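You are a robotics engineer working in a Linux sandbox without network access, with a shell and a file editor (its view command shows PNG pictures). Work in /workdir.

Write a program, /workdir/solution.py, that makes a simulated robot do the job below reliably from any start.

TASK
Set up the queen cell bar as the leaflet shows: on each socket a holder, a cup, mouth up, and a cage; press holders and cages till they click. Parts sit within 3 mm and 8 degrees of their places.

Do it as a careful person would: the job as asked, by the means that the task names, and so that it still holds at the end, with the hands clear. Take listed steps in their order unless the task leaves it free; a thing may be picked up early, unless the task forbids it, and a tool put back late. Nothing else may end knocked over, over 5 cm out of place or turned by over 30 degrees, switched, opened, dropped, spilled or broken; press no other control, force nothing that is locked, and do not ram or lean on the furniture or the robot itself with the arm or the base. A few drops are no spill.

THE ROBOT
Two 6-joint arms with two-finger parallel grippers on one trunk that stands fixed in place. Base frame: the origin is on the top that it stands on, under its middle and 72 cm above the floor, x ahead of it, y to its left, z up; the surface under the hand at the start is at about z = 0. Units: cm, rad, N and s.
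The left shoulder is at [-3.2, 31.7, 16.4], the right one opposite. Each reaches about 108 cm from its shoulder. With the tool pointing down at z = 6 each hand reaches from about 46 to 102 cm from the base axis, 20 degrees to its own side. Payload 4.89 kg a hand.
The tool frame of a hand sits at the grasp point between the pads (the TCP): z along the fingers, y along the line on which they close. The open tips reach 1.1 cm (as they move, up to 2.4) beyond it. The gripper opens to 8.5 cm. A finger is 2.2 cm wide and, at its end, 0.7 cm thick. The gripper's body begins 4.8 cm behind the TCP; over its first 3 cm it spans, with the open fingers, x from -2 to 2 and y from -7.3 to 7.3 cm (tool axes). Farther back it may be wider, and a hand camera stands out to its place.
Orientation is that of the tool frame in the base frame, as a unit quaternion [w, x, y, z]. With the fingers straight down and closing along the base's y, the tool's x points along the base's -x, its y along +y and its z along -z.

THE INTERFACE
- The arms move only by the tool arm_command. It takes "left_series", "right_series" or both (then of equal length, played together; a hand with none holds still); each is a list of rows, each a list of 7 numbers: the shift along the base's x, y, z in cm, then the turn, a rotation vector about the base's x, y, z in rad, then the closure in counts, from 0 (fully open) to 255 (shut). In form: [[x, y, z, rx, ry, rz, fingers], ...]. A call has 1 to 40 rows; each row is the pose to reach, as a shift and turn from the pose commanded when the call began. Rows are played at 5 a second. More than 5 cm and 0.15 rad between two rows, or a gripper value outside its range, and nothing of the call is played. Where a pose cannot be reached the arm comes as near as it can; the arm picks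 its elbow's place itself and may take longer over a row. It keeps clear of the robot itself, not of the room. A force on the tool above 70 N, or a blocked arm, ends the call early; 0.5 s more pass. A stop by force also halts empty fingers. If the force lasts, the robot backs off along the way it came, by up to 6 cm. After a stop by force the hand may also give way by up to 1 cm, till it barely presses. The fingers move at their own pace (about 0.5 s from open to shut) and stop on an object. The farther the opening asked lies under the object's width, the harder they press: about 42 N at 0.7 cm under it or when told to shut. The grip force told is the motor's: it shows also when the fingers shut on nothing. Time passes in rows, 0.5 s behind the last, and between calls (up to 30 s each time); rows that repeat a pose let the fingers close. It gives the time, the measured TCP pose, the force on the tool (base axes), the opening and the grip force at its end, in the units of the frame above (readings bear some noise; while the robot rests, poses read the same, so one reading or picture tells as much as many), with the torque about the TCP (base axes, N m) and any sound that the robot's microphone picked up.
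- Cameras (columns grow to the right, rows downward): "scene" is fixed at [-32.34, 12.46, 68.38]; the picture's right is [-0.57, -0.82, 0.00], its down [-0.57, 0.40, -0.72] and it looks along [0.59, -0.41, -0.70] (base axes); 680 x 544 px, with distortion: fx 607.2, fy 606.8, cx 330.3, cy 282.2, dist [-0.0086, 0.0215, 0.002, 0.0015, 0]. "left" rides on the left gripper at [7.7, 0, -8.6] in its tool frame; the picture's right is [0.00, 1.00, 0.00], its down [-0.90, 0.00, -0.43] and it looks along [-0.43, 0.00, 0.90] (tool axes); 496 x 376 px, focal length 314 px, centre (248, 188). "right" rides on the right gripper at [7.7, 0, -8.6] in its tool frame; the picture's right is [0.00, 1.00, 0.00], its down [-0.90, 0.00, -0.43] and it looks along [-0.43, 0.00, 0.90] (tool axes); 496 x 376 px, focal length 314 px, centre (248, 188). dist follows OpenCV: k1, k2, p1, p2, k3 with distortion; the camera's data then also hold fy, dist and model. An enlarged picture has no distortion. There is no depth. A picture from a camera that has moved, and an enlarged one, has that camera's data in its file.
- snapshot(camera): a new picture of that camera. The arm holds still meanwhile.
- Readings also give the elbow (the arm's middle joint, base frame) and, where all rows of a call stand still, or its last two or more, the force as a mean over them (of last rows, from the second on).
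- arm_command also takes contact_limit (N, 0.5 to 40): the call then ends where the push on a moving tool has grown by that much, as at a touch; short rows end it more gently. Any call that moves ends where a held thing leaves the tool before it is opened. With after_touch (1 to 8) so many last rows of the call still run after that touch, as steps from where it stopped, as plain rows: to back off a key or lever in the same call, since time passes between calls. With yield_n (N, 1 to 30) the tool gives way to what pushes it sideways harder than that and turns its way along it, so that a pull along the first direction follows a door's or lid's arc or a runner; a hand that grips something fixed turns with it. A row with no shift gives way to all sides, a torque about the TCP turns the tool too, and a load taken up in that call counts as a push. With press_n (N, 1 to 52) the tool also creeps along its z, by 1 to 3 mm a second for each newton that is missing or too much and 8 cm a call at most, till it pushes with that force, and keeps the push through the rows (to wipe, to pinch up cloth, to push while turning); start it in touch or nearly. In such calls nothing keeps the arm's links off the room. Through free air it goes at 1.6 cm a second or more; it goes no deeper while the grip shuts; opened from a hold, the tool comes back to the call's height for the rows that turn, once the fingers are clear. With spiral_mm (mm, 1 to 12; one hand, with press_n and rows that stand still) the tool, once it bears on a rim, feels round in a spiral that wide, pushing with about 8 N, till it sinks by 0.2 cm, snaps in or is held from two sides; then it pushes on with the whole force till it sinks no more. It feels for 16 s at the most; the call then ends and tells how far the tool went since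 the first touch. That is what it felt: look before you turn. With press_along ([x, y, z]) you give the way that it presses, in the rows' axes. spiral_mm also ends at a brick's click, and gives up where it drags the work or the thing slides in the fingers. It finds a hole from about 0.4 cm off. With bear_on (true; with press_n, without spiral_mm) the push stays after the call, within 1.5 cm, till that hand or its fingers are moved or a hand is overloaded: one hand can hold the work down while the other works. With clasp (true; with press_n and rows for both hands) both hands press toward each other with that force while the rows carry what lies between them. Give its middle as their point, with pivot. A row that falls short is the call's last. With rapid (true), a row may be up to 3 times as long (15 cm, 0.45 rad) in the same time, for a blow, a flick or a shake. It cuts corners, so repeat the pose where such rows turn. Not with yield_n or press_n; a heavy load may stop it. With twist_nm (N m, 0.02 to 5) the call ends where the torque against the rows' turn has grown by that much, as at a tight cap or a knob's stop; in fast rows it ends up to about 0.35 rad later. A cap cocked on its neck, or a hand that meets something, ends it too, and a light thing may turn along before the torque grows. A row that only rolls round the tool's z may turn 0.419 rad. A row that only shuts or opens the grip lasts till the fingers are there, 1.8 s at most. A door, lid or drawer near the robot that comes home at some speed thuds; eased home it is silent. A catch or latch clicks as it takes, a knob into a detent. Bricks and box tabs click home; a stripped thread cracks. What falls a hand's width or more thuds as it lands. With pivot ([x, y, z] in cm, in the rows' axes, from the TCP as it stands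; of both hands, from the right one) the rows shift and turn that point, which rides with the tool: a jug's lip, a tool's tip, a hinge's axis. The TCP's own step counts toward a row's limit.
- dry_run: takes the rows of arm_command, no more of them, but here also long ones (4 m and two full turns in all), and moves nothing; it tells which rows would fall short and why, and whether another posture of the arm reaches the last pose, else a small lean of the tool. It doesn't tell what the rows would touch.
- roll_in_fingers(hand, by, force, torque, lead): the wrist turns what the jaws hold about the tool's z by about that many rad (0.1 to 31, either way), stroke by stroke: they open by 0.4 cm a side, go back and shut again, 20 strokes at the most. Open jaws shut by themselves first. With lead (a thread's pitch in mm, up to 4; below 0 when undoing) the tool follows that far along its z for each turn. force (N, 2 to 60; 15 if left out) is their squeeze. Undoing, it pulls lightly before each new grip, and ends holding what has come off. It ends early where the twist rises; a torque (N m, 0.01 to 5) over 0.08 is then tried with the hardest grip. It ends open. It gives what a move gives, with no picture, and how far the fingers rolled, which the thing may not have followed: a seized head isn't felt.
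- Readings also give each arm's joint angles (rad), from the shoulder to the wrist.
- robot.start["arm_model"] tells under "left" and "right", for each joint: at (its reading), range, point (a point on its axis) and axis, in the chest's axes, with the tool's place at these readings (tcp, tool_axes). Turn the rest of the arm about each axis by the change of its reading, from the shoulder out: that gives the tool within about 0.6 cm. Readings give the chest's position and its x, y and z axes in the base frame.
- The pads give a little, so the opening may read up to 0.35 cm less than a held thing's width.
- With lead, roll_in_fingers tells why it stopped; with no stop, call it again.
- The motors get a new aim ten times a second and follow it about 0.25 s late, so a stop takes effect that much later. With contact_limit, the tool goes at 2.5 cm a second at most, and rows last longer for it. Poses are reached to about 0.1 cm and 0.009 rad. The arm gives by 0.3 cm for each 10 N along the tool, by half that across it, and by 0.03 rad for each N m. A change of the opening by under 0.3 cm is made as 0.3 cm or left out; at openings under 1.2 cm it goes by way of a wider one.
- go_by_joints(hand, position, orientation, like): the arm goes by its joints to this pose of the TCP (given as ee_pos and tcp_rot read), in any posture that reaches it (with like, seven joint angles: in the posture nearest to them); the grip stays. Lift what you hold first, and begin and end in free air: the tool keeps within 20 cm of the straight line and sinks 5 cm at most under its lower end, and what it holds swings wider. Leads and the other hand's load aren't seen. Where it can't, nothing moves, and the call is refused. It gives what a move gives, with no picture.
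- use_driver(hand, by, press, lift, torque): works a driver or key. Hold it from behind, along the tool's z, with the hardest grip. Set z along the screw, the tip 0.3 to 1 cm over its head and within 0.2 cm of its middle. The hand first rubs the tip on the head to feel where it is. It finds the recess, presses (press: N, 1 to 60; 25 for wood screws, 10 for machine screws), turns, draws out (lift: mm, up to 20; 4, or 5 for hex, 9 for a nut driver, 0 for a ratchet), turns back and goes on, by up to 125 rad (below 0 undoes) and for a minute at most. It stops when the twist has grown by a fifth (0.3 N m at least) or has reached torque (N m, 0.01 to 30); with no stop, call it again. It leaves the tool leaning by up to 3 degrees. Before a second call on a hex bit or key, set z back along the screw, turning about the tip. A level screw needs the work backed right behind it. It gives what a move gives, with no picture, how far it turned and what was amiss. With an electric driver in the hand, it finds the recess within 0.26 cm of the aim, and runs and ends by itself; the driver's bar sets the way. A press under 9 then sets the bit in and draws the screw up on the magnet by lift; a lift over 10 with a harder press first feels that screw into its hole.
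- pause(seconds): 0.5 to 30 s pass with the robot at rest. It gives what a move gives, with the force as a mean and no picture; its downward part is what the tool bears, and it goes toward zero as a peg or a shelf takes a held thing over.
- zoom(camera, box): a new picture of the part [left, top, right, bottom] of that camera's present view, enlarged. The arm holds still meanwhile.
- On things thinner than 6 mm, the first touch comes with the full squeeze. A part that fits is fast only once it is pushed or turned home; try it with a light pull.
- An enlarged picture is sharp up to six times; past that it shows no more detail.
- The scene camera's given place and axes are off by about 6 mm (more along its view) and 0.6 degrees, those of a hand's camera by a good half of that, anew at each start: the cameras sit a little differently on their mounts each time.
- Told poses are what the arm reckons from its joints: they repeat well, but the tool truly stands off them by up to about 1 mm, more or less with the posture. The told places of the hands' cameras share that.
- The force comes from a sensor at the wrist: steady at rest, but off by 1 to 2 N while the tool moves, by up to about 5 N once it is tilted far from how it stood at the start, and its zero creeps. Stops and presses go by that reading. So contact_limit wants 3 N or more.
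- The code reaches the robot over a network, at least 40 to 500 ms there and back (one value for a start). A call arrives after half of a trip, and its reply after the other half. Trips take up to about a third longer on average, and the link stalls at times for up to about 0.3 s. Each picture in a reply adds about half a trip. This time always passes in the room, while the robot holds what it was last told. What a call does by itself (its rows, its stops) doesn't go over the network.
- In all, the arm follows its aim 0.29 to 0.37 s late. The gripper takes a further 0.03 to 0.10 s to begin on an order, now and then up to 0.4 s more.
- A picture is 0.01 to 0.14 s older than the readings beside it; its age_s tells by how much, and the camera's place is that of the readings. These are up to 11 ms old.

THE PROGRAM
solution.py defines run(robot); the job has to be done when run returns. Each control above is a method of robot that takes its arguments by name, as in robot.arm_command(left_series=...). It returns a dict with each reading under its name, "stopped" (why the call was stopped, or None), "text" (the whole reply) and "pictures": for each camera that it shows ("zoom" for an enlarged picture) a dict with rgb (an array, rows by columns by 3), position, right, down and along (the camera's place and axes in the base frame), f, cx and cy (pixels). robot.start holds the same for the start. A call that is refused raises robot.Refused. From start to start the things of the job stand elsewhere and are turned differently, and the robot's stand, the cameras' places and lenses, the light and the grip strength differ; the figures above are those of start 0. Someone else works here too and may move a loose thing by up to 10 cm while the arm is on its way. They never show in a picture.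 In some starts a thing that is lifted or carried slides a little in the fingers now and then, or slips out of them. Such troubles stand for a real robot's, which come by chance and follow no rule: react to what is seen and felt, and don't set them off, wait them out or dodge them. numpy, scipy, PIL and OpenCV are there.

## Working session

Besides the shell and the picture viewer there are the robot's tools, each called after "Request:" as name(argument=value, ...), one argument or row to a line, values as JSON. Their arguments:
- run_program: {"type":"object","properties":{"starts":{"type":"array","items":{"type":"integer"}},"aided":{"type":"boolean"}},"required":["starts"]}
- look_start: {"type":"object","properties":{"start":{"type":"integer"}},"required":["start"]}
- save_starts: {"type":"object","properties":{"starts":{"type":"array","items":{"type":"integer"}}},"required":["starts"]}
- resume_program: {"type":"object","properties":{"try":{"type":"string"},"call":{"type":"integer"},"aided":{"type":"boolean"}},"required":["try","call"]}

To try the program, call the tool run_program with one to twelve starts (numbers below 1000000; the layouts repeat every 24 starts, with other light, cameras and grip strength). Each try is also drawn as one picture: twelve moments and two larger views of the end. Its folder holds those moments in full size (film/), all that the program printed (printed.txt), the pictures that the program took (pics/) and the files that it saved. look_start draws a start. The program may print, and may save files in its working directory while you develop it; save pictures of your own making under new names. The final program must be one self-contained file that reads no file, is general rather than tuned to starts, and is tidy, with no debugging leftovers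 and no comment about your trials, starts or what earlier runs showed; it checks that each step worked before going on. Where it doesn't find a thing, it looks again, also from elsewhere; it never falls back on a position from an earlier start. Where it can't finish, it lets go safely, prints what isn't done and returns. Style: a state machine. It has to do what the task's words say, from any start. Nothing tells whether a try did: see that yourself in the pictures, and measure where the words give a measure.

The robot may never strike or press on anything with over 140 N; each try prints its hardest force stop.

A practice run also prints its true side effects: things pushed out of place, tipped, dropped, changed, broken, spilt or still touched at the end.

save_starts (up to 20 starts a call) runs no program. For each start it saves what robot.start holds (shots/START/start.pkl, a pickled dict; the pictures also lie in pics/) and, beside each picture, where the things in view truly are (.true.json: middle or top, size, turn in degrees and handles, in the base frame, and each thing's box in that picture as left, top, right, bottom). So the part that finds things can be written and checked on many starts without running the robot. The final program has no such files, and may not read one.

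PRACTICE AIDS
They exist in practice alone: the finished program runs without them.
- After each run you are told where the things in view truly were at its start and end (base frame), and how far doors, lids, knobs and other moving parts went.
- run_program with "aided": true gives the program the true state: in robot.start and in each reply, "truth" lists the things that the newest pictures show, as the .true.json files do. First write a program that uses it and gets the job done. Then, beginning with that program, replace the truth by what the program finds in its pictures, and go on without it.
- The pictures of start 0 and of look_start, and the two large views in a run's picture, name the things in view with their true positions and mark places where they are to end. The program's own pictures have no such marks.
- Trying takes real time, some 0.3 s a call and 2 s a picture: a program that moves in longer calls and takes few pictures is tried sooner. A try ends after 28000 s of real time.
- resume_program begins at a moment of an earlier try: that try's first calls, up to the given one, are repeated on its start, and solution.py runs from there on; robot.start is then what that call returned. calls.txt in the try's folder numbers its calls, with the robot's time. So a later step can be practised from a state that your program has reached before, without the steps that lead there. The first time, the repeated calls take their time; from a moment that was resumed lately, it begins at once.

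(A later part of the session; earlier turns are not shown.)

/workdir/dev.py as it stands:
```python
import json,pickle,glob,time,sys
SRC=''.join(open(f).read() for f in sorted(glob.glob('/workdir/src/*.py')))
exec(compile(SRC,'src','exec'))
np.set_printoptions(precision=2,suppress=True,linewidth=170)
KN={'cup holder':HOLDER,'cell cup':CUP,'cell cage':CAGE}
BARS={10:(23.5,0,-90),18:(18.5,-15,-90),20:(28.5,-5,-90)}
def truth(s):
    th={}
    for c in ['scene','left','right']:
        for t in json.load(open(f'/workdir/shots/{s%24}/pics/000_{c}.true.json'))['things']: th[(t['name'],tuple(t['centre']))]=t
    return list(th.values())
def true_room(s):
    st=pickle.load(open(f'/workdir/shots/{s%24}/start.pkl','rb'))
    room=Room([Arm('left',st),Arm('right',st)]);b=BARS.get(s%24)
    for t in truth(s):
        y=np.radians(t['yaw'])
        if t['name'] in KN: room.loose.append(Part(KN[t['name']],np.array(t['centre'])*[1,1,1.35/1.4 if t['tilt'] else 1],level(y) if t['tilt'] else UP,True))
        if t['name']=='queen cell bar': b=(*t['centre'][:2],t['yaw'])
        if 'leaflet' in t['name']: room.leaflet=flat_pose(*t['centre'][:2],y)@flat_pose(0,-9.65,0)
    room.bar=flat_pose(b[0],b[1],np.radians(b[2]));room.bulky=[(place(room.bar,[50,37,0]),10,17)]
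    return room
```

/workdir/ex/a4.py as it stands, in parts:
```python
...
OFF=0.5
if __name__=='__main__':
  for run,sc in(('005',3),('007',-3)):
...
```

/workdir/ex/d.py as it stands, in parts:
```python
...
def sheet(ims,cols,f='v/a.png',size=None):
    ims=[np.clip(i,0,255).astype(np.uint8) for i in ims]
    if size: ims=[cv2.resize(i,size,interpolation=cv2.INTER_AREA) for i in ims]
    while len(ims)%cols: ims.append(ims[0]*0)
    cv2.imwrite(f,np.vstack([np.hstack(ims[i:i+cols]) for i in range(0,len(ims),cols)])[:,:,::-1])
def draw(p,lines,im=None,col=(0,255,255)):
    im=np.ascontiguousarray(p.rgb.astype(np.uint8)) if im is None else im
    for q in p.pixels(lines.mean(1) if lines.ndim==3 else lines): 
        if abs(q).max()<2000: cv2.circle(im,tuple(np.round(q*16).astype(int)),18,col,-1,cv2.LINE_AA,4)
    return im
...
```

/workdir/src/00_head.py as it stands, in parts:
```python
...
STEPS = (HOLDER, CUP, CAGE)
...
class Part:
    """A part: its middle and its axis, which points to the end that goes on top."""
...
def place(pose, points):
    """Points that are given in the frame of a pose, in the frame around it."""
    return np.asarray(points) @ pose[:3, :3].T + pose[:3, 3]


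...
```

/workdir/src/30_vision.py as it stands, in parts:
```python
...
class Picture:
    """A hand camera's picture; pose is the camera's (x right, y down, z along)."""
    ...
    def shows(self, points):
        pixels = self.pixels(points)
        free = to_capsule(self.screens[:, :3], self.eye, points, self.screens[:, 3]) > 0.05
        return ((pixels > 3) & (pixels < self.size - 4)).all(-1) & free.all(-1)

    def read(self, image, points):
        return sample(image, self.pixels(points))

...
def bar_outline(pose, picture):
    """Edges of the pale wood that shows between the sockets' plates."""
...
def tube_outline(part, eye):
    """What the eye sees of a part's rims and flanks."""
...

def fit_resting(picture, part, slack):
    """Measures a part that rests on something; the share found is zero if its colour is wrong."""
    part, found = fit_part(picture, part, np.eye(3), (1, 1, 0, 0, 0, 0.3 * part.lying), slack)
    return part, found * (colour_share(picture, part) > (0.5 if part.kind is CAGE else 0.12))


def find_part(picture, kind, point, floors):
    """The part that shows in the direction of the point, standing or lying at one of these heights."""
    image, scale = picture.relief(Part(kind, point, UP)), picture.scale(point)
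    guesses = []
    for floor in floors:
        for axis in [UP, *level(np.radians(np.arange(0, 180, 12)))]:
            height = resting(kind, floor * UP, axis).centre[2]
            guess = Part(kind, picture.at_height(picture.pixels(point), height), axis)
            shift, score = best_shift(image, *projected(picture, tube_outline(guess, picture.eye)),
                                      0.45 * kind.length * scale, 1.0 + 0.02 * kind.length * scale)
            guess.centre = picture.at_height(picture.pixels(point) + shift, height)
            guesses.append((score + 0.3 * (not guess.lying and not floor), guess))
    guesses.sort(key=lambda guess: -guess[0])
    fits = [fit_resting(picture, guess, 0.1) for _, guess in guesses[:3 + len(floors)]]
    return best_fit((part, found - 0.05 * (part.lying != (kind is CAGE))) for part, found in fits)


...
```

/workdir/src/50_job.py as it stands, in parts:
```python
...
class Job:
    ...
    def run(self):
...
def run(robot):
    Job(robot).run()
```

Request:
run_program(
  starts=[2,3],
)

```text
start 2: the program ran to its end; ended at 2571 s after 2087 calls; force stops 0; side effects: none; picture: runs/010_start2/film.png
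truly, at the start (base frame, cm): cell cup middle [18.9, 12.5, 0.8], turned -123.0 degrees; cell cup middle [19.6, 22.8, 0.8], turned -176.0 degrees; cell cup middle [49.1, 2.5, 0.8], turned -173.0 degrees; cell cup middle [29.4, 22.6, 0.8], turned 141.0 degrees; cup holder middle [22.2, 32.3, 1.0], turned 53.0 degrees; cell cage middle [12.7, -2.5, 1.4], turned 64.0 degrees; cup holder middle [36.2, 24.9, 1.0], turned -81.0 degrees; cell cage middle [20.4, -19.4, 1.4], turned -27.0 degrees; cup holder middle [36.8, -5.7, 1.0], turned 56.0 degrees; cell cage middle [43.8, -9.4, 1.4], turned 44.0 degrees; cup holder middle [13.3, 6.2, 1.0], turned -57.0 degrees; cell cage middle [36.0, -15.1, 1.4], turned -33.0 degrees; cell bar leaflet middle [64.5, 1.9, 13.3], turned -95.0 degrees; queen cell bar middle [28.5, 0.0, 4.2], turned -90.0 degrees
truly, at the end (base frame, cm): cell cup middle [28.8, 9.0, 5.9], turned -124.0 degrees; cell cup middle [28.7, 3.0, 5.9], turned -173.0 degrees; cell cup middle [43.5, 1.7, 0.8], turned -53.0 degrees; cell cup middle [17.0, 11.9, 0.8], turned 111.0 degrees; cup holder middle [28.6, -9.0, 4.8], turned 54.0 degrees; cell cage middle [12.7, -2.5, 1.4], turned 64.0 degrees; cup holder middle [28.6, -3.0, 4.7], turned -96.0 degrees; cell cage middle [20.4, -19.4, 1.4], turned -27.0 degrees; cup holder middle [28.6, 9.0, 4.8], turned 59.0 degrees; cell cage middle [43.8, -9.4, 1.4], turned 44.0 degrees; cup holder middle [28.6, 3.0, 4.8], turned -42.0 degrees; cell cage middle [36.0, -15.1, 1.4], turned -33.0 degrees

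start 3: the program ran to its end; ended at 437 s after 292 calls; force stops 0; side effects: qb cage1 on the floor; picture: runs/010_start3/film.png
truly, at the start (base frame, cm): cell cup middle [13.2, 8.2, 0.8], turned 9.0 degrees; cell cup middle [32.9, -17.4, 0.8], turned -12.0 degrees; cell cup middle [25.1, -2.6, 0.8], turned 146.0 degrees; cell cup middle [15.2, -25.1, 0.8], turned 148.0 degrees; cup holder middle [0.0, -26.2, 1.0], turned 88.0 degrees; cell cage middle [49.9, -47.4, 1.4], turned -12.0 degrees; cup holder middle [0.3, -19.9, 1.0], turned 148.0 degrees; cell cage middle [37.3, -42.0, 1.4], turned 0.0 degrees; cup holder middle [6.5, -25.7, 1.0], turned 90.0 degrees; cell cage middle [56.7, -40.3, 1.4], turned 16.0 degrees; cup holder middle [22.8, -6.5, 1.0], turned -30.0 degrees; cell cage middle [20.9, -34.8, 1.4], turned 77.0 degrees; cell bar leaflet middle [40.6, 3.0, 13.3], turned -37.0 degrees; queen cell bar middle [27.2, -22.3, 4.2], turned -45.0 degrees
truly, at the end (base frame, cm): cell cup middle [26.9, -8.3, 0.6], turned 71.0 degrees; cell cup middle [25.1, -20.2, 5.8], turned -14.0 degrees; cell cup middle [33.5, -28.6, 6.0], turned 98.0 degrees; cup holder middle [25.1, -20.2, 4.7], turned 114.0 degrees; cell cage middle [29.4, -24.4, 6.2], turned 45.0 degrees; cup holder middle [29.4, -24.4, 4.7], turned -167.0 degrees; cell cage middle [-74.7, -85.2, -70.6], turned 115.0 degrees; cup holder middle [21.6, -16.1, 5.0], turned 63.0 degrees; cell cage middle [56.7, -40.3, 1.4], turned 16.0 degrees; cup holder middle [33.6, -28.6, 4.7], turned -45.0 degrees; cell cage middle [33.6, -28.6, 6.2], turned 45.0 degrees
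```

```bash
cd /workdir; for s in 2 3; do grep -v '^    [#p]' runs/010_start$s/out.txt | grep -v '^PICK\|^RELE\|^VERI\|^CHOO' | cut -c1-150 | head -60; done
```

```text
GET_READY t=0 #0 [0, 0, 0, 0] loose 0 
FIND_BAR t=8 #8 [0, 0, 0, 0] loose 0 
FIND_LEAFLET t=8 #8 [0, 0, 0, 0] loose 0 
SEARCH t=21 #12 [0, 0, 0, 0] loose 0 
APPROACH t=58 #53 [0, 0, 0, 0] loose 12 left holder[36.86 -5.7   1.  ] [0. 0. 1.] tilt 0 cost 0.9 sock 0 fails 0
ALIGN t=73 #59 [0, 0, 0, 0] loose 11 
INSERT t=75 #62 [0, 0, 0, 0] loose 11 
APPROACH t=95 #79 [1, 0, 0, 0] loose 11 left holder[13.44  6.1   1.  ] [0. 0. 1.] tilt 0 cost 0.7 sock 1 fails 0
ALIGN t=107 #85 [1, 0, 0, 0] loose 10 
INSERT t=109 #88 [1, 0, 0, 0] loose 10 
APPROACH t=123 #99 [1, 1, 0, 0] loose 10 left holder[36.21 24.87  1.  ] [0. 0. 1.] tilt 0 cost 0.7 sock 2 fails 0
ALIGN t=134 #105 [1, 1, 0, 0] loose 9 
INSERT t=136 #108 [1, 1, 0, 0] loose 9 
APPROACH t=151 #120 [1, 1, 1, 0] loose 9 right holder[22.2  32.24  1.  ] [0. 0. 1.] tilt 0 cost 1.5 sock 3 fails 0
ALIGN t=185 #131 [1, 1, 1, 0] loose 8 
INSERT t=189 #134 [1, 1, 1, 0] loose 8 
APPROACH t=204 #146 [1, 1, 1, 1] loose 8 right cup[18.99 12.44  0.8 ] [0. 0. 1.] tilt 0 cost 0.1 sock 0 fails 0
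ALIGN t=216 #152 [1, 1, 1, 1] loose 7 
INSERT t=218 #155 [1, 1, 1, 1] loose 7 
APPROACH t=225 #160 [2, 1, 1, 1] loose 7 right cup[19.64 22.7   0.8 ] [0. 0. 1.] tilt 0 cost 0.2 sock 1 fails 0
ALIGN t=236 #166 [2, 1, 1, 1] loose 6 
INSERT t=238 #169 [2, 1, 1, 1] loose 6 
ALIGN t=243 #172 [2, 1, 1, 1] loose 6 
INSERT t=244 #175 [2, 1, 1, 1] loose 6 
APPROACH t=252 #180 [2, 2, 1, 1] loose 6 right cup[49.25  2.53  0.8 ] [0. 0. 1.] tilt 0 cost 0.2 sock 2 fails 0
ALIGN t=264 #189 [2, 2, 1, 1] loose 5 
INSERT t=266 #192 [2, 2, 1, 1] loose 5 
ALIGN t=271 #195 [2, 2, 1, 1] loose 5 
INSERT t=272 #198 [2, 2, 1, 1] loose 5 
ALIGN t=277 #201 [2, 2, 1, 1] loose 5 
INSERT t=279 #204 [2, 2, 1, 1] loose 5 
PUT_DOWN t=283 #207 [2, 2, 1, 1] loose 5 
APPROACH t=292 #211 [2, 2, 1, 1] loose 6 right cup[29.45 22.55  0.8 ] [0. 0. 1.] tilt 0 cost 0.2 sock 2 fails 0
ALIGN t=302 #217 [2, 2, 1, 1] loose 5 
INSERT t=305 #220 [2, 2, 1, 1] loose 5 
ALIGN t=310 #223 [2, 2, 1, 1] loose 5 
INSERT t=311 #226 [2, 2, 1, 1] loose 5 
ALIGN t=316 #229 [2, 2, 1, 1] loose 5 
INSERT t=318 #232 [2, 2, 1, 1] loose 5 
PUT_DOWN t=322 #235 [2, 2, 1, 1] loose 5 
APPROACH t=332 #239 [2, 2, 1, 1] loose 6 right cup[16.43 12.01  0.8 ] [-0. -0.  1.] tilt 0 cost 0.1 sock 2 fails 1.5000000000000002
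ALIGN t=341 #245 [2, 2, 1, 1] loose 5 
INSERT t=344 #248 [2, 2, 1, 1] loose 5 
ALIGN t=348 #251 [2, 2, 1, 1] loose 5 
INSERT t=350 #254 [2, 2, 1, 1] loose 5 
ALIGN t=355 #257 [2, 2, 1, 1] loose 5 
INSERT t=356 #260 [2, 2, 1, 1] loose 5 
PUT_DOWN t=361 #263 [2, 2, 1, 1] loose 5 
APPROACH t=371 #267 [2, 2, 1, 1] loose 6 right cup[40.46  5.96  0.8 ] [ 0. -0.  1.] tilt 0 cost 0.2 sock 2 fails 1.5000000000000002
ALIGN t=382 #274 [2, 2, 1, 1] loose 5 
INSERT t=385 #277 [2, 2, 1, 1] loose 5 
ALIGN t=389 #280 [2, 2, 1, 1] loose 5 
INSERT t=391 #283 [2, 2, 1, 1] loose 5 
ALIGN t=395 #286 [2, 2, 1, 1] loose 5 
INSERT t=397 #289 [2, 2, 1, 1] loose 5 
PUT_DOWN t=402 #292 [2, 2, 1, 1] loose 5 
APPROACH t=411 #296 [2, 2, 1, 1] loose 6 right cup[40.46  5.95  0.8 ] [0. 0. 1.] tilt 0 cost 0.1 sock 2 fails 3.0
SEARCH t=414 #300 [2, 2, 1, 1] loose 6 
INSPECT t=414 #300 [2, 2, 1, 1] loose 6 
APPROACH t=417 #302 [2, 2, 1, 1] loose 6 right cup[16.54 12.03  0.8 ] [ 0. -0.  1.] tilt 0 cost 0.2 sock 2 fails 3.0
GET_READY t=0 #0 [0, 0, 0, 0] loose 0 
FIND_BAR t=7 #8 [0, 0, 0, 0] loose 0 
FIND_LEAFLET t=7 #8 [0, 0, 0, 0] loose 0 
SEARCH t=17 #11 [0, 0, 0, 0] loose 0 
APPROACH t=31 #30 [0, 0, 0, 0] loose 12 left holder[  6.53 -25.65   1.  ] [0. 0. 1.] tilt 0 cost 0.9 sock 0 fails 0
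ALIGN t=48 #36 [0, 0, 0, 0] loose 11 
INSERT t=50 #39 [0, 0, 0, 0] loose 11 
APPROACH t=63 #50 [1, 0, 0, 0] loose 11 left holder[  0.03 -26.19   1.  ] [0. 0. 1.] tilt 0 cost 0.6 sock 1 fails 0
ALIGN t=75 #56 [1, 0, 0, 0] loose 10 
INSERT t=78 #59 [1, 0, 0, 0] loose 10 
APPROACH t=96 #74 [1, 1, 0, 0] loose 10 left holder[  0.27 -19.9    1.  ] [0. 0. 1.] tilt -12 cost 1.3 sock 2 fails 0
ALIGN t=107 #80 [1, 1, 0, 0] loose 9 
INSERT t=110 #83 [1, 1, 0, 0] loose 9 
APPROACH t=127 #97 [1, 1, 1, 0] loose 9 left holder[22.82 -6.47  1.  ] [0. 0. 1.] tilt 12 cost 1.7 sock 3 fails 0
ALIGN t=137 #103 [1, 1, 1, 0] loose 8 
INSERT t=139 #106 [1, 1, 1, 0] loose 8 
APPROACH t=156 #120 [1, 1, 1, 1] loose 8 left cup[ 15.2  -25.06   0.8 ] [0. 0. 1.] tilt 0 cost 0.2 sock 0 fails 0
ALIGN t=167 #126 [1, 1, 1, 1] loose 7 
INSERT t=170 #129 [1, 1, 1, 1] loose 7 
ALIGN t=174 #132 [1, 1, 1, 1] loose 7 
INSERT t=176 #135 [1, 1, 1, 1] loose 7 
ALIGN t=180 #138 [1, 1, 1, 1] loose 7 
INSERT t=182 #141 [1, 1, 1, 1] loose 7 
PUT_DOWN t=186 #144 [1, 1, 1, 1] loose 7 
APPROACH t=196 #148 [1, 1, 1, 1] loose 8 left cup[13.19  8.25  0.8 ] [0. 0. 1.] tilt 0 cost 0.3 sock 0 fails 0
ALIGN t=207 #154 [1, 1, 1, 1] loose 7 
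INSERT t=210 #157 [1, 1, 1, 1] loose 7 
APPROACH t=217 #162 [2, 1, 1, 1] loose 7 left cup[ 32.93 -17.33   0.8 ] [0. 0. 1.] tilt 12 cost 0.9 sock 1 fails 0
ALIGN t=228 #168 [2, 1, 1, 1] loose 6 
INSERT t=230 #171 [2, 1, 1, 1] loose 6 
APPROACH t=237 #176 [2, 2, 1, 1] loose 6 right cup[25.08 -2.58  0.8 ] [0. 0. 1.] tilt 0 cost 0.8 sock 2 fails 0
ALIGN t=260 #184 [2, 2, 1, 1] loose 5 
INSERT t=262 #187 [2, 2, 1, 1] loose 5 
APPROACH t=269 #192 [2, 2, 2, 1] loose 5 right cup[ 10.31 -22.29   0.8 ] [-0.  0.  1.] tilt 12 cost 1.1 sock 3 fails 1.5000000000000002
ALIGN t=279 #198 [2, 2, 2, 1] loose 4 
INSERT t=282 #201 [2, 2, 2, 1] loose 4 
INSPECT t=289 #206 [2, 2, 2, 2] loose 4 
INSPECT t=293 #208 [2, 2, 2, 2] loose 4 
INSPECT t=295 #210 [2, 2, 2, 2] loose 4 
INSPECT t=299 #212 [2, 2, 2, 2] loose 4 
INSPECT t=304 #214 [2, 2, 2, 2] loose 4 
INSPECT t=305 #216 [2, 2, 2, 2] loose 4 
INSPECT t=310 #218 [2, 2, 2, 2] loose 4 
APPROACH t=312 #220 [2, 2, 2, 2] loose 4 right cage[ 49.75 -47.42   1.35] [ 0.98 -0.2  -0.  ] tilt 39 cost 1.1 sock 2 fails 0.0
ALIGN t=324 #226 [2, 2, 2, 2] loose 3 
INSERT t=330 #229 [2, 2, 2, 2] loose 3 
APPROACH t=346 #240 [2, 2, 3, 2] loose 3 right cage[ 20.89 -34.92   1.35] [0.22 0.98 0.  ] tilt 33 cost 2.4 sock 3 fails 0.5
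ALIGN t=361 #247 [2, 2, 3, 2] loose 2 
INSERT t=369 #251 [2, 2, 3, 2] loose 2 
APPROACH t=390 #266 [2, 2, 3, 3] loose 2 right cage[ 37.2  -42.01   1.35] [ 1. -0.  0.] tilt 45 cost 1.7 sock 0 fails 1.0
ALIGN t=404 #272 [2, 2, 3, 3] loose 1 
INSERT t=409 #275 [2, 2, 3, 3] loose 1 
ALIGN t=415 #278 [2, 2, 3, 3] loose 1 
PUT_DOWN t=423 #291 [2, 2, 3, 3] loose 1 
PUT_DOWN was interrupted: there is no clear way
RECOVER t=423 #291 [2, 2, 3, 3] loose 1 
PUT_DOWN t=423 #291 [2, 2, 3, 3] loose 1 
PUT_DOWN was interrupted: there is no clear way
RECOVER t=423 #291 [2, 2, 3, 3] loose 1 
PUT_DOWN t=423 #291 [2, 2, 3, 3] loose 1 
```

```bash
cd /workdir; awk '/^ALIGN t=73/,/^APPROACH t=95/' runs/010_start2/out.txt | cut -c1-210;  awk '/^ALIGN t=264/,/^ALIGN t=277/' runs/010_start2/out.txt | cut -c1-210; echo; awk '/^ALIGN t=48 /,/^APPROACH t=63/' runs/010_start3/out.txt | cut -c1-210; awk '/^ALIGN t=404/,/^PUT_DOWN t=423/' runs/010_start3/out.txt | cut -c1-210 | head -32
```

```text
ALIGN t=73 #59 [0, 0, 0, 0] loose 11 
    #60 l n6 at[28.4   9.15  8.51] err[ 0.   -0.05 -0.  ] F[ 0.5  0.  -0.5] w1.75 low[28.4   9.14  5.5 ] 
    p61 bar True [28.58  0.04] -89.98
    p62 fit_part holder [28.47  9.13  6.56] [0. 0. 1.] found 0.83 d[0.06 0.   0.02] 0.1deg
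INSERT t=75 #62 [0, 0, 0, 0] loose 11 
    #63 l n1 at[28.49  9.05  7.86] err[-0.02  0.01 -0.03] F[ 0.1 -0.1 -0.3] w1.75 low[28.57  9.06  4.87] 
    #64 l n6 at[28.51  9.03  7.42] err[-0.   -0.01  0.73] F[ 0.1  0.  -0.9] w1.75 low[28.59  9.04  4.43] {'stopped': 'stopped in row 5 (left hand): the force on the tool changed by as much as was asked; the com
    #65 l n1 at[28.51  9.01  7.35] err[ 0.   -0.02  0.18] F[-0.3  0.5  3.3] w1.75 low[28.59  9.02  4.36] 
    #66 l n1 at[28.54  8.99  7.32] err[ 0.03 -0.02  0.22] F[-1.3  1.3 10.3] w1.75 low[28.62  9.    4.33] 
    #67 l n1 at[28.49  9.03  7.22] err[-0.05  0.04  0.15] F[-2.9  2.6 14.2] w1.75 low[28.56  9.04  4.23] 
    #68 l n1 at[28.57  9.04  7.1 ] err[0.08 0.01 0.13] F[-3.1  3.1 19. ] w1.75 low[28.65  9.05  4.11] 
    #69 l n1 at[28.65  9.03  6.95] err[ 0.08 -0.01  0.1 ] F[-2.5  4.4 20.7] w1.75 low[28.73  9.04  3.96] 
    #70 l n1 at[28.68  9.04  6.79] err[0.03 0.01 0.09] F[-0.3  3.1 23.1] w1.75 low[28.77  9.04  3.8 ] 
    #71 l n1 at[28.64  9.05  6.52] err[-0.04  0.01 -0.06] F[-0.9  2.4 21.7] w1.75 low[28.73  9.05  3.53] {'heard': 'snap'}
    #72 l n1 at[28.63  9.05  6.52] err[-0.01  0.   -0.61] F[ 2.7 -0.4  5.2] w1.75 low[28.72  9.05  3.53] 
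    #73 l n1 at[28.59  9.07  6.52] err[-0.04  0.02 -0.15] F[ 3.8 -1.4 -0.2] w1.75 low[28.68  9.07  3.53] 
RELEASE t=89 #73 [0, 0, 0, 0] loose 11 
    #74 l n1 at[28.55  9.01  6.52] err[-0.04 -0.06  0.  ] F[ 0.8 -0.1 -0.2] w2.77  
    #75 l n5 at[28.5   9.01 12.48] err[-0.05  0.   -0.04] F[ 0.2  0.  -0.7] w2.77  
VERIFY t=92 #75 [0, 0, 0, 0] loose 11 
    p76 fit_part holder [28.88  9.04  5.2 ] [0.01 0.02 1.  ] found 0.68 d[0.3  0.01 0.5 ] 1.4deg
    #77 l n6 at[33.88  9.25 14.83] err[ 0.01  0.04 -0.01] F[ 0.1  0.3 -0.4] w8.51  
    p78 bar True [28.5   0.07] -90.04
    p79 fit_part holder [28.51  9.07  4.77] [ 0.14 -0.01  0.99] found 0.90 d[ 0.   -0.    0.07] 7.9deg
CHOOSE t=95 #79 [1, 0, 0, 0] loose 11 
APPROACH t=95 #79 [1, 0, 0, 0] loose 11 left holder[13.44  6.1   1.  ] [0. 0. 1.] tilt 0 cost 0.7 sock 1 fails 0
ALIGN t=264 #189 [2, 2, 1, 1] loose 5 
    #190 r n8 at[28.38 -3.02  9.85] err[-0.01 -0.02  0.  ] F[ 0.3  0.3 -0.3] w1.19 low[28.45 -3.03  6.7 ] 
    p191 bar True [28.45 -0.03] -90.03
    p192 fit_part cup [28.31 -3.03  7.2 ] [0.05 0.   1.  ] found 0.81 d[-0.16  0.   -0.31] 2.4deg
INSERT t=266 #192 [2, 2, 1, 1] loose 5 
    #193 r n1 at[28.44 -2.96  9.64] err[0.03 0.07 0.07] F[ 0.   0.  -0.3] w1.19 low[28.48 -2.95  6.17] 
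    #194 r n6 at[28.49 -3.04  8.95] err[ 0.08 -0.01  0.48] F[-0.1 -0.1  0.1] w1.19 low[28.53 -3.03  5.48] {'stopped': 'stopped in row 5 (right hand): the force on the tool changed by as much as was asked; the c
    #195 r n1 at[28.32 -3.03 10.24] err[-0.09  0.    0.07] F[-0.2 -0.1 -0.4] w1.19 low[28.36 -3.04  6.77] 
ALIGN t=271 #195 [2, 2, 1, 1] loose 5 
    #196 r n3 at[28.4  -2.98 10.14] err[-0.01  0.05 -0.03] F[-0.2 -0.1 -0.4] w1.19 low[28.44 -2.99  6.67] 
    p197 bar True [28.47 -0.01] -90.09
    p198 fit_part cup [28.45 -2.99  7.46] [-0.  0.  1.] found 0.79 d[-0.01  0.   -0.01] 0.1deg
    p198 fit_part cup [28.75 -3.    6.71] [0.15 0.   0.99] found 0.59 d[ 0.28 -0.01 -0.77] 2.7deg
    p198 fit_part cup [28.53 -3.    7.48] [-0.17  0.01  0.99] found 0.46 d[ 0.06 -0.01  0.  ] 1.7deg
    p198 fit_part cup [29.45 -3.    7.65] [0.45 0.   0.9 ] found 0.53 d[ 0.99 -0.02  0.18] 0.7deg
    p198 fit_part cup [28.58 -2.99  6.92] [-0.45  0.    0.89] found 0.43 d[ 0.12  0.   -0.55] 0.9deg
INSERT t=272 #198 [2, 2, 1, 1] loose 5 
    #199 r n1 at[28.44 -3.09  9.53] err[-0.   -0.07 -0.05] F[ 0.  -0.2  0. ] w1.19 low[28.45 -3.07  6.05] 
    #200 r n6 at[28.5  -3.06  8.95] err[ 0.06 -0.04  0.47] F[-0.9 -0.5  0.6] w1.19 low[28.52 -3.04  5.47] {'stopped': 'stopped in row 7 (right hand): the force on the tool changed by as much as was asked; the c
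    #201 r n1 at[28.45 -2.96 10.18] err[0.01 0.06 0.  ] F[ 0.   0.  -0.7] w1.19 low[28.47 -2.94  6.7 ] 
ALIGN t=277 #201 [2, 2, 1, 1] loose 5 

ALIGN t=48 #36 [0, 0, 0, 0] loose 11 
    #37 l n6 at[ 20.95 -15.92   8.55] err[ 0.07 -0.03 -0.02] F[-0.8 -0.2 -0.1] w1.77 low[ 20.93 -15.93   5.48] 
    p38 bar True [ 27.23 -22.24] -44.97
    p39 fit_part holder [ 20.94 -15.89   6.55] [ 0.01 -0.    1.  ] found 0.78 d[0.02 0.02 0.05] 0.3deg
    p39 fit_part holder [ 20.76 -15.78   6.57] [0.11 0.1  0.99] found 0.48 d[-0.16  0.13  0.07] 3.4deg
    p39 fit_part holder [ 20.78 -15.74   6.19] [-0.16 -0.17  0.97] found 0.46 d[-0.14  0.18 -0.31] 2.3deg
    p39 fit_part holder [ 21.33 -15.27   6.26] [0.28 0.27 0.92] found 0.39 d[ 0.4   0.65 -0.24] 3.1deg
    p39 fit_part holder [ 21.17 -15.44   6.22] [-0.35 -0.36  0.87] found 0.45 d[ 0.24  0.48 -0.28] 4.6deg
INSERT t=50 #39 [0, 0, 0, 0] loose 11 
    #40 l n1 at[ 20.9  -15.89   7.86] err[ 0.04  0.02 -0.06] F[-0.2 -0.2  0.1] w1.77 low[ 20.9  -15.86   4.84] 
    #41 l n6 at[ 20.79 -15.91   7.36] err[-0.07 -0.    0.64] F[-0.2 -0.2 -0.2] w1.77 low[ 20.81 -15.9    4.34] {'stopped': 'stopped in row 5 (left hand): the force on the tool changed by as much as was asked; t
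    #42 l n1 at[ 20.8  -15.93   7.35] err[ 0.01 -0.02  0.24] F[-0.5  0.8  5. ] w1.77 low[ 20.82 -15.92   4.33] 
    #43 l n1 at[ 20.85 -15.9    7.3 ] err[0.05 0.03 0.2 ] F[-0.9  2.9  9.9] w1.77 low[ 20.87 -15.89   4.28] 
    #44 l n1 at[ 20.86 -15.9    7.22] err[0.01 0.   0.17] F[-1.9  3.7 13.3] w1.77 low[ 20.88 -15.89   4.2 ] 
    #45 l n1 at[ 20.86 -15.88   7.14] err[0.   0.02 0.17] F[-2.   4.7 17.5] w1.77 low[ 20.88 -15.87   4.12] 
    #46 l n1 at[ 20.84 -15.9    6.75] err[-0.02 -0.02 -0.14] F[-2.2  4.4 15.1] w1.77 low[ 20.86 -15.89   3.73] {'heard': 'snap'}
    #47 l n1 at[ 20.84 -15.9    6.75] err[ 0.    0.   -0.42] F[-0.8  1.9  4.8] w1.77 low[ 20.86 -15.89   3.73] 
RELEASE t=60 #47 [0, 0, 0, 0] loose 11 
    #48 l n1 at[ 20.87 -15.9    6.55] err[ 0.03  0.   -0.2 ] F[-0.2  0.   0.4] w2.75  
    #49 l n5 at[ 20.85 -15.86  12.6 ] err[-0.02  0.04  0.05] F[ 0.  -0.1 -0.1] w2.75  
VERIFY t=63 #49 [0, 0, 0, 0] loose 11 
    p50 fit_part holder [ 20.9  -15.89   4.77] [ 0. -0.  1.] found 0.98 d[ 0.04 -0.01  0.07] 0.1deg
CHOOSE t=63 #50 [1, 0, 0, 0] loose 11 
APPROACH t=63 #50 [1, 0, 0, 0] loose 11 left holder[  0.03 -26.19   1.  ] [0. 0. 1.] tilt 0 cost 0.6 sock 1 fails 0
ALIGN t=404 #272 [2, 2, 3, 3] loose 1 
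    #273 r n24 at[ 21.78 -14.66  13.14] err[0.09 0.01 0.  ] F[ 1.2 -1.1  1.4] w2.69 low[ 21.09 -15.84   7.6 ] 
    p274 bar True [ 27.33 -22.34] -45.18
    p275 fit_part cage [ 21.06 -15.93  10.87] [-0.01 -0.02  1.  ] found 0.80 d[-0.05 -0.1  -0.02] 1.2deg
    p275 fit_part cage [ 21.11 -15.81  10.87] [0.02 0.04 1.  ] found 0.77 d[ 0.01  0.03 -0.02] 8.6deg
    p275 fit_part cage [ 20.99 -16.06  10.77] [-0.01 -0.02  1.  ] found 0.84 d[-0.11 -0.22 -0.12] 10.5deg
INSERT t=409 #275 [2, 2, 3, 3] loose 1 
    #276 r n1 at[ 21.72 -14.53  12.62] err[-0.1   0.01 -0.01] F[ 1.3 -1.2  1.1] w2.69 low[ 20.86 -15.95   6.99] 
    #277 r n21 at[ 21.77 -14.54  10.84] err[-0.05 -0.    2.31] F[ 1.2 -1.   2.1] w2.69 low[ 20.93 -15.96   5.21] {'stopped': 'stopped in row 11 (right hand): the force on the tool changed by as much as was aske
    #278 r n2 at[ 21.79 -14.52  13.3 ] err[-0.03  0.02  0.07] F[ 1.  -1.  -0.9] w2.69 low[ 20.96 -15.95   7.67] 
ALIGN t=415 #278 [2, 2, 3, 3] loose 1 
    #279 r n3 at[ 21.9  -14.53  13.18] err[ 0.08  0.01 -0.05] F[ 1.3 -1.1  0.3] w2.69 low[ 21.07 -15.96   7.55] 
    p280 bar False [ 27.33 -22.34] -45.18
    p281 fit_part cage [ 21.15 -15.82  10.94] [ 0. -0.  1.] found 0.67 d[0.07 0.11 0.09] 0.3deg
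    p281 fit_part cage [ 21.23 -15.72  10.94] [0.04 0.06 1.  ] found 0.70 d[0.15 0.22 0.09] 7.3deg
    p281 fit_part cage [ 21.   -16.06  10.86] [-0.04 -0.08  1.  ] found 0.59 d[-0.08 -0.12  0.01] 6.2deg
    p281 fit_part cage [ 21.79 -14.71  10.89] [0.24 0.41 0.88] found 0.63 d[0.71 1.23 0.04] 2.8deg
    p281 fit_part cage [ 20.69 -15.75  10.77] [-0.15 -0.25  0.96] found 0.33 d[-0.38  0.19 -0.08] 8.6deg
    #282 r n1 at[ 21.6  -14.94  13.92] err[ 0.   -0.03 -0.02] F[ 1.4 -1.4 -0.4] w2.69 low[ 20.99 -15.97   8.28] 
    p283 bar False [ 27.33 -22.34] -45.18
    p284 fit_part cage [ 21.01 -15.95  11.61] [-0.01 -0.03  1.  ] found 0.83 d[-0.02  0.01  0.03] 1.8deg
    #285 r n1 at[ 21.58 -14.92  13.84] err[-0.06 -0.07 -0.02] F[ 1.  -1.2 -0.2] w2.69 low[ 20.96 -16.03   8.27] 
    p286 bar False [ 27.33 -22.34] -45.18
    p287 fit_part cage [ 20.97 -16.02  11.56] [0.   0.01 1.  ] found 0.76 d[-0.    0.   -0.01] 0.6deg
    p287 fit_part cage [ 20.99 -16.05  11.55] [0.02 0.02 1.  ] found 0.71 d[ 0.02 -0.02 -0.03] 10.0deg
    p287 fit_part cage [ 20.95 -16.07  11.57] [-0.01 -0.02  1.  ] found 0.75 d[-0.02 -0.04 -0.01] 10.1deg
    p287 fit_part cage [ 21.51 -15.08  11.46] [0.23 0.39 0.89] found 0.68 d[ 0.55  0.94 -0.11] 1.1deg
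    p287 fit_part cage [ 20.5  -16.16  11.35] [-0.17 -0.24  0.95] found 0.38 d[-0.47 -0.14 -0.23] 8.7deg
    #288 r n1 at[ 21.67 -14.85  13.95] err[0.05 0.02 0.06] F[ 1.8 -0.8 -0.5] w2.69 low[ 21.03 -15.91   8.36] 
    p289 bar False [ 27.33 -22.34] -45.18
    p290 fit_part cage [ 21.04 -15.93  11.63] [ 0. -0.  1.] found 0.77 d[-0. -0. -0.] 0.1deg
    p290 fit_part cage [ 21.04 -15.93  11.62] [ 0.01 -0.    1.  ] found 0.77 d[-0.   -0.   -0.01] 11.1deg
```

```bash
cd /workdir; cat > view.py <<'E'
exec(open('/workdir/ex/d.py').read())
KK={k.name:k for k in STEPS}
def thaw(x): return Part(KK[x[1]],*x[2:]) if isinstance(x,tuple) and x and isinstance(x[0],str) and x[0]=='part' else KK[x[1]] if isinstance(x,tuple) and x and isinstance(x[0],str) and x[0]=='kind' else x
_c={}
def load(run):
    if run not in _c:
        _c.clear();pics,fits=pickle.load(open(f'/workdir/runs/{run}/dbg.pkl','rb'));_c[run]=pics,[(n,st,i,[thaw(x) for x in a],[thaw(x) for x in r]) for n,st,i,a,r in fits]
    return _c[run]
def pic(run,i): return Picture(*load(run)[0][i])
def label(im,t):
    im=np.ascontiguousarray(im);cv2.putText(im,t,(4,20),0,.65,(0,0,0),4);cv2.putText(im,t,(4,20),0,.65,(0,255,255),1);return im
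def shown(run,i):
    p=pic(run,i);im=np.ascontiguousarray(load(run)[0][i][0]['rgb']).copy();F=[f for f in load(run)[1] if f[2]==i];t=f'{run[9:]}:{i}'
    P=[f for f in F if f[0] in('fit_part','fit_resting','find_part','fit_held','fit_seated') and f[4][0] is not None]
    if P:
        f=max(P,key=lambda f:f[4][1]);draw(p,tube_outline(f[4][0],p.eye),im);t+=f' {f[1]} {f[4][1]:.2f}'
    for f in F:
        if f[0]=='bar':
            L=place(f[4][0],bar_outline(f[4][0],p));draw(p,L[p.shows(L.mean(1))],im)
    return label(im,t)
if __name__=='__main__':
    ims=[];cols=int(sys.argv[1]);w=int(sys.argv[2])
    for a in sys.argv[3:]:
        if '_' in a: run=a
        else: ims.append(shown(run,int(a)))
    sheet(ims,cols,size=(w,w*376//496))
E
awk '/^ALIGN t=167/,/^APPROACH t=217/' runs/010_start3/out.txt | grep 'p1[0-9]* fit_part' | tail -1; python3 view.py 4 440 010_start2 62 76 79 98 191 192 010_start3 50 161 274 275 280 281
```

```text
    p162 fit_part cup [ 20.9  -15.93   5.73] [0.03 0.03 1.  ] found 0.88 d[-0.01  0.01 -0.07] 2.4degTraceback (most recent call last):
  File "/workdir/view.py", line 25, in <module>
    else: ims.append(shown(run,int(a)))
                     ~~~~~^^^^^^^^^^^^
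  File "/workdir/view.py", line 13, in shown
    p=pic(run,i);im=np.ascontiguousarray(load(run)[0][i][0]['rgb']).copy();F=[f for f in load(run)[1] if f[2]==i];t=f'{run[9:]}:{i}'
  File "/workdir/view.py", line 9, in pic
    def pic(run,i): return Picture(*load(run)[0][i])
                                    ~~~~~~~~~~~~^^^
KeyError: 98
```

View /workdir/v/a.png

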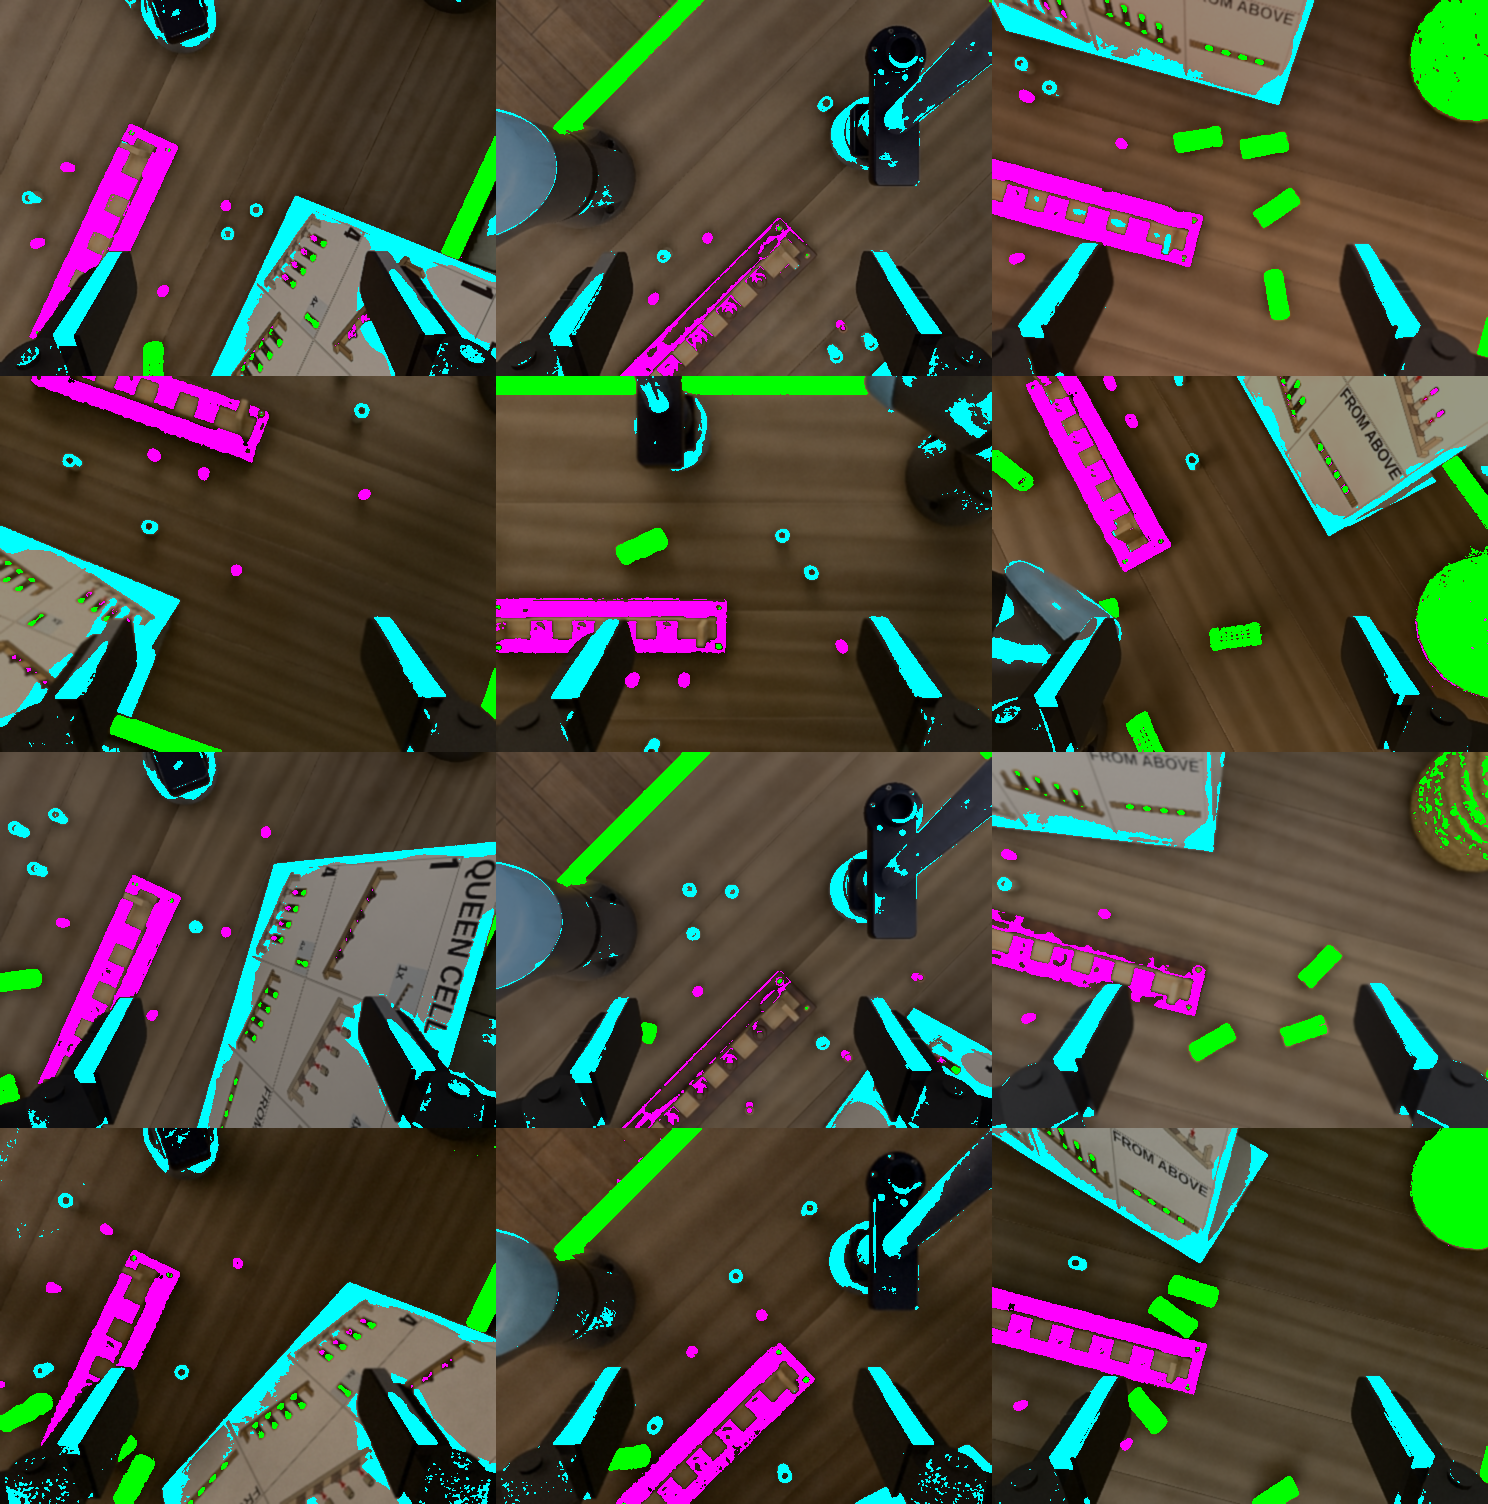

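```bash
cd /workdir; rm v/a.png; sed -i 's/    p=pic(run,i);im=/    i=min(load(run)[0],key=lambda k:abs(k-i));p=pic(run,i);im=/' view.py; python3 view.py 4 440 010_start2 62 76 79 99 191 192 010_start3 50 162 274 275 280 281
```

```text
(no output)
```

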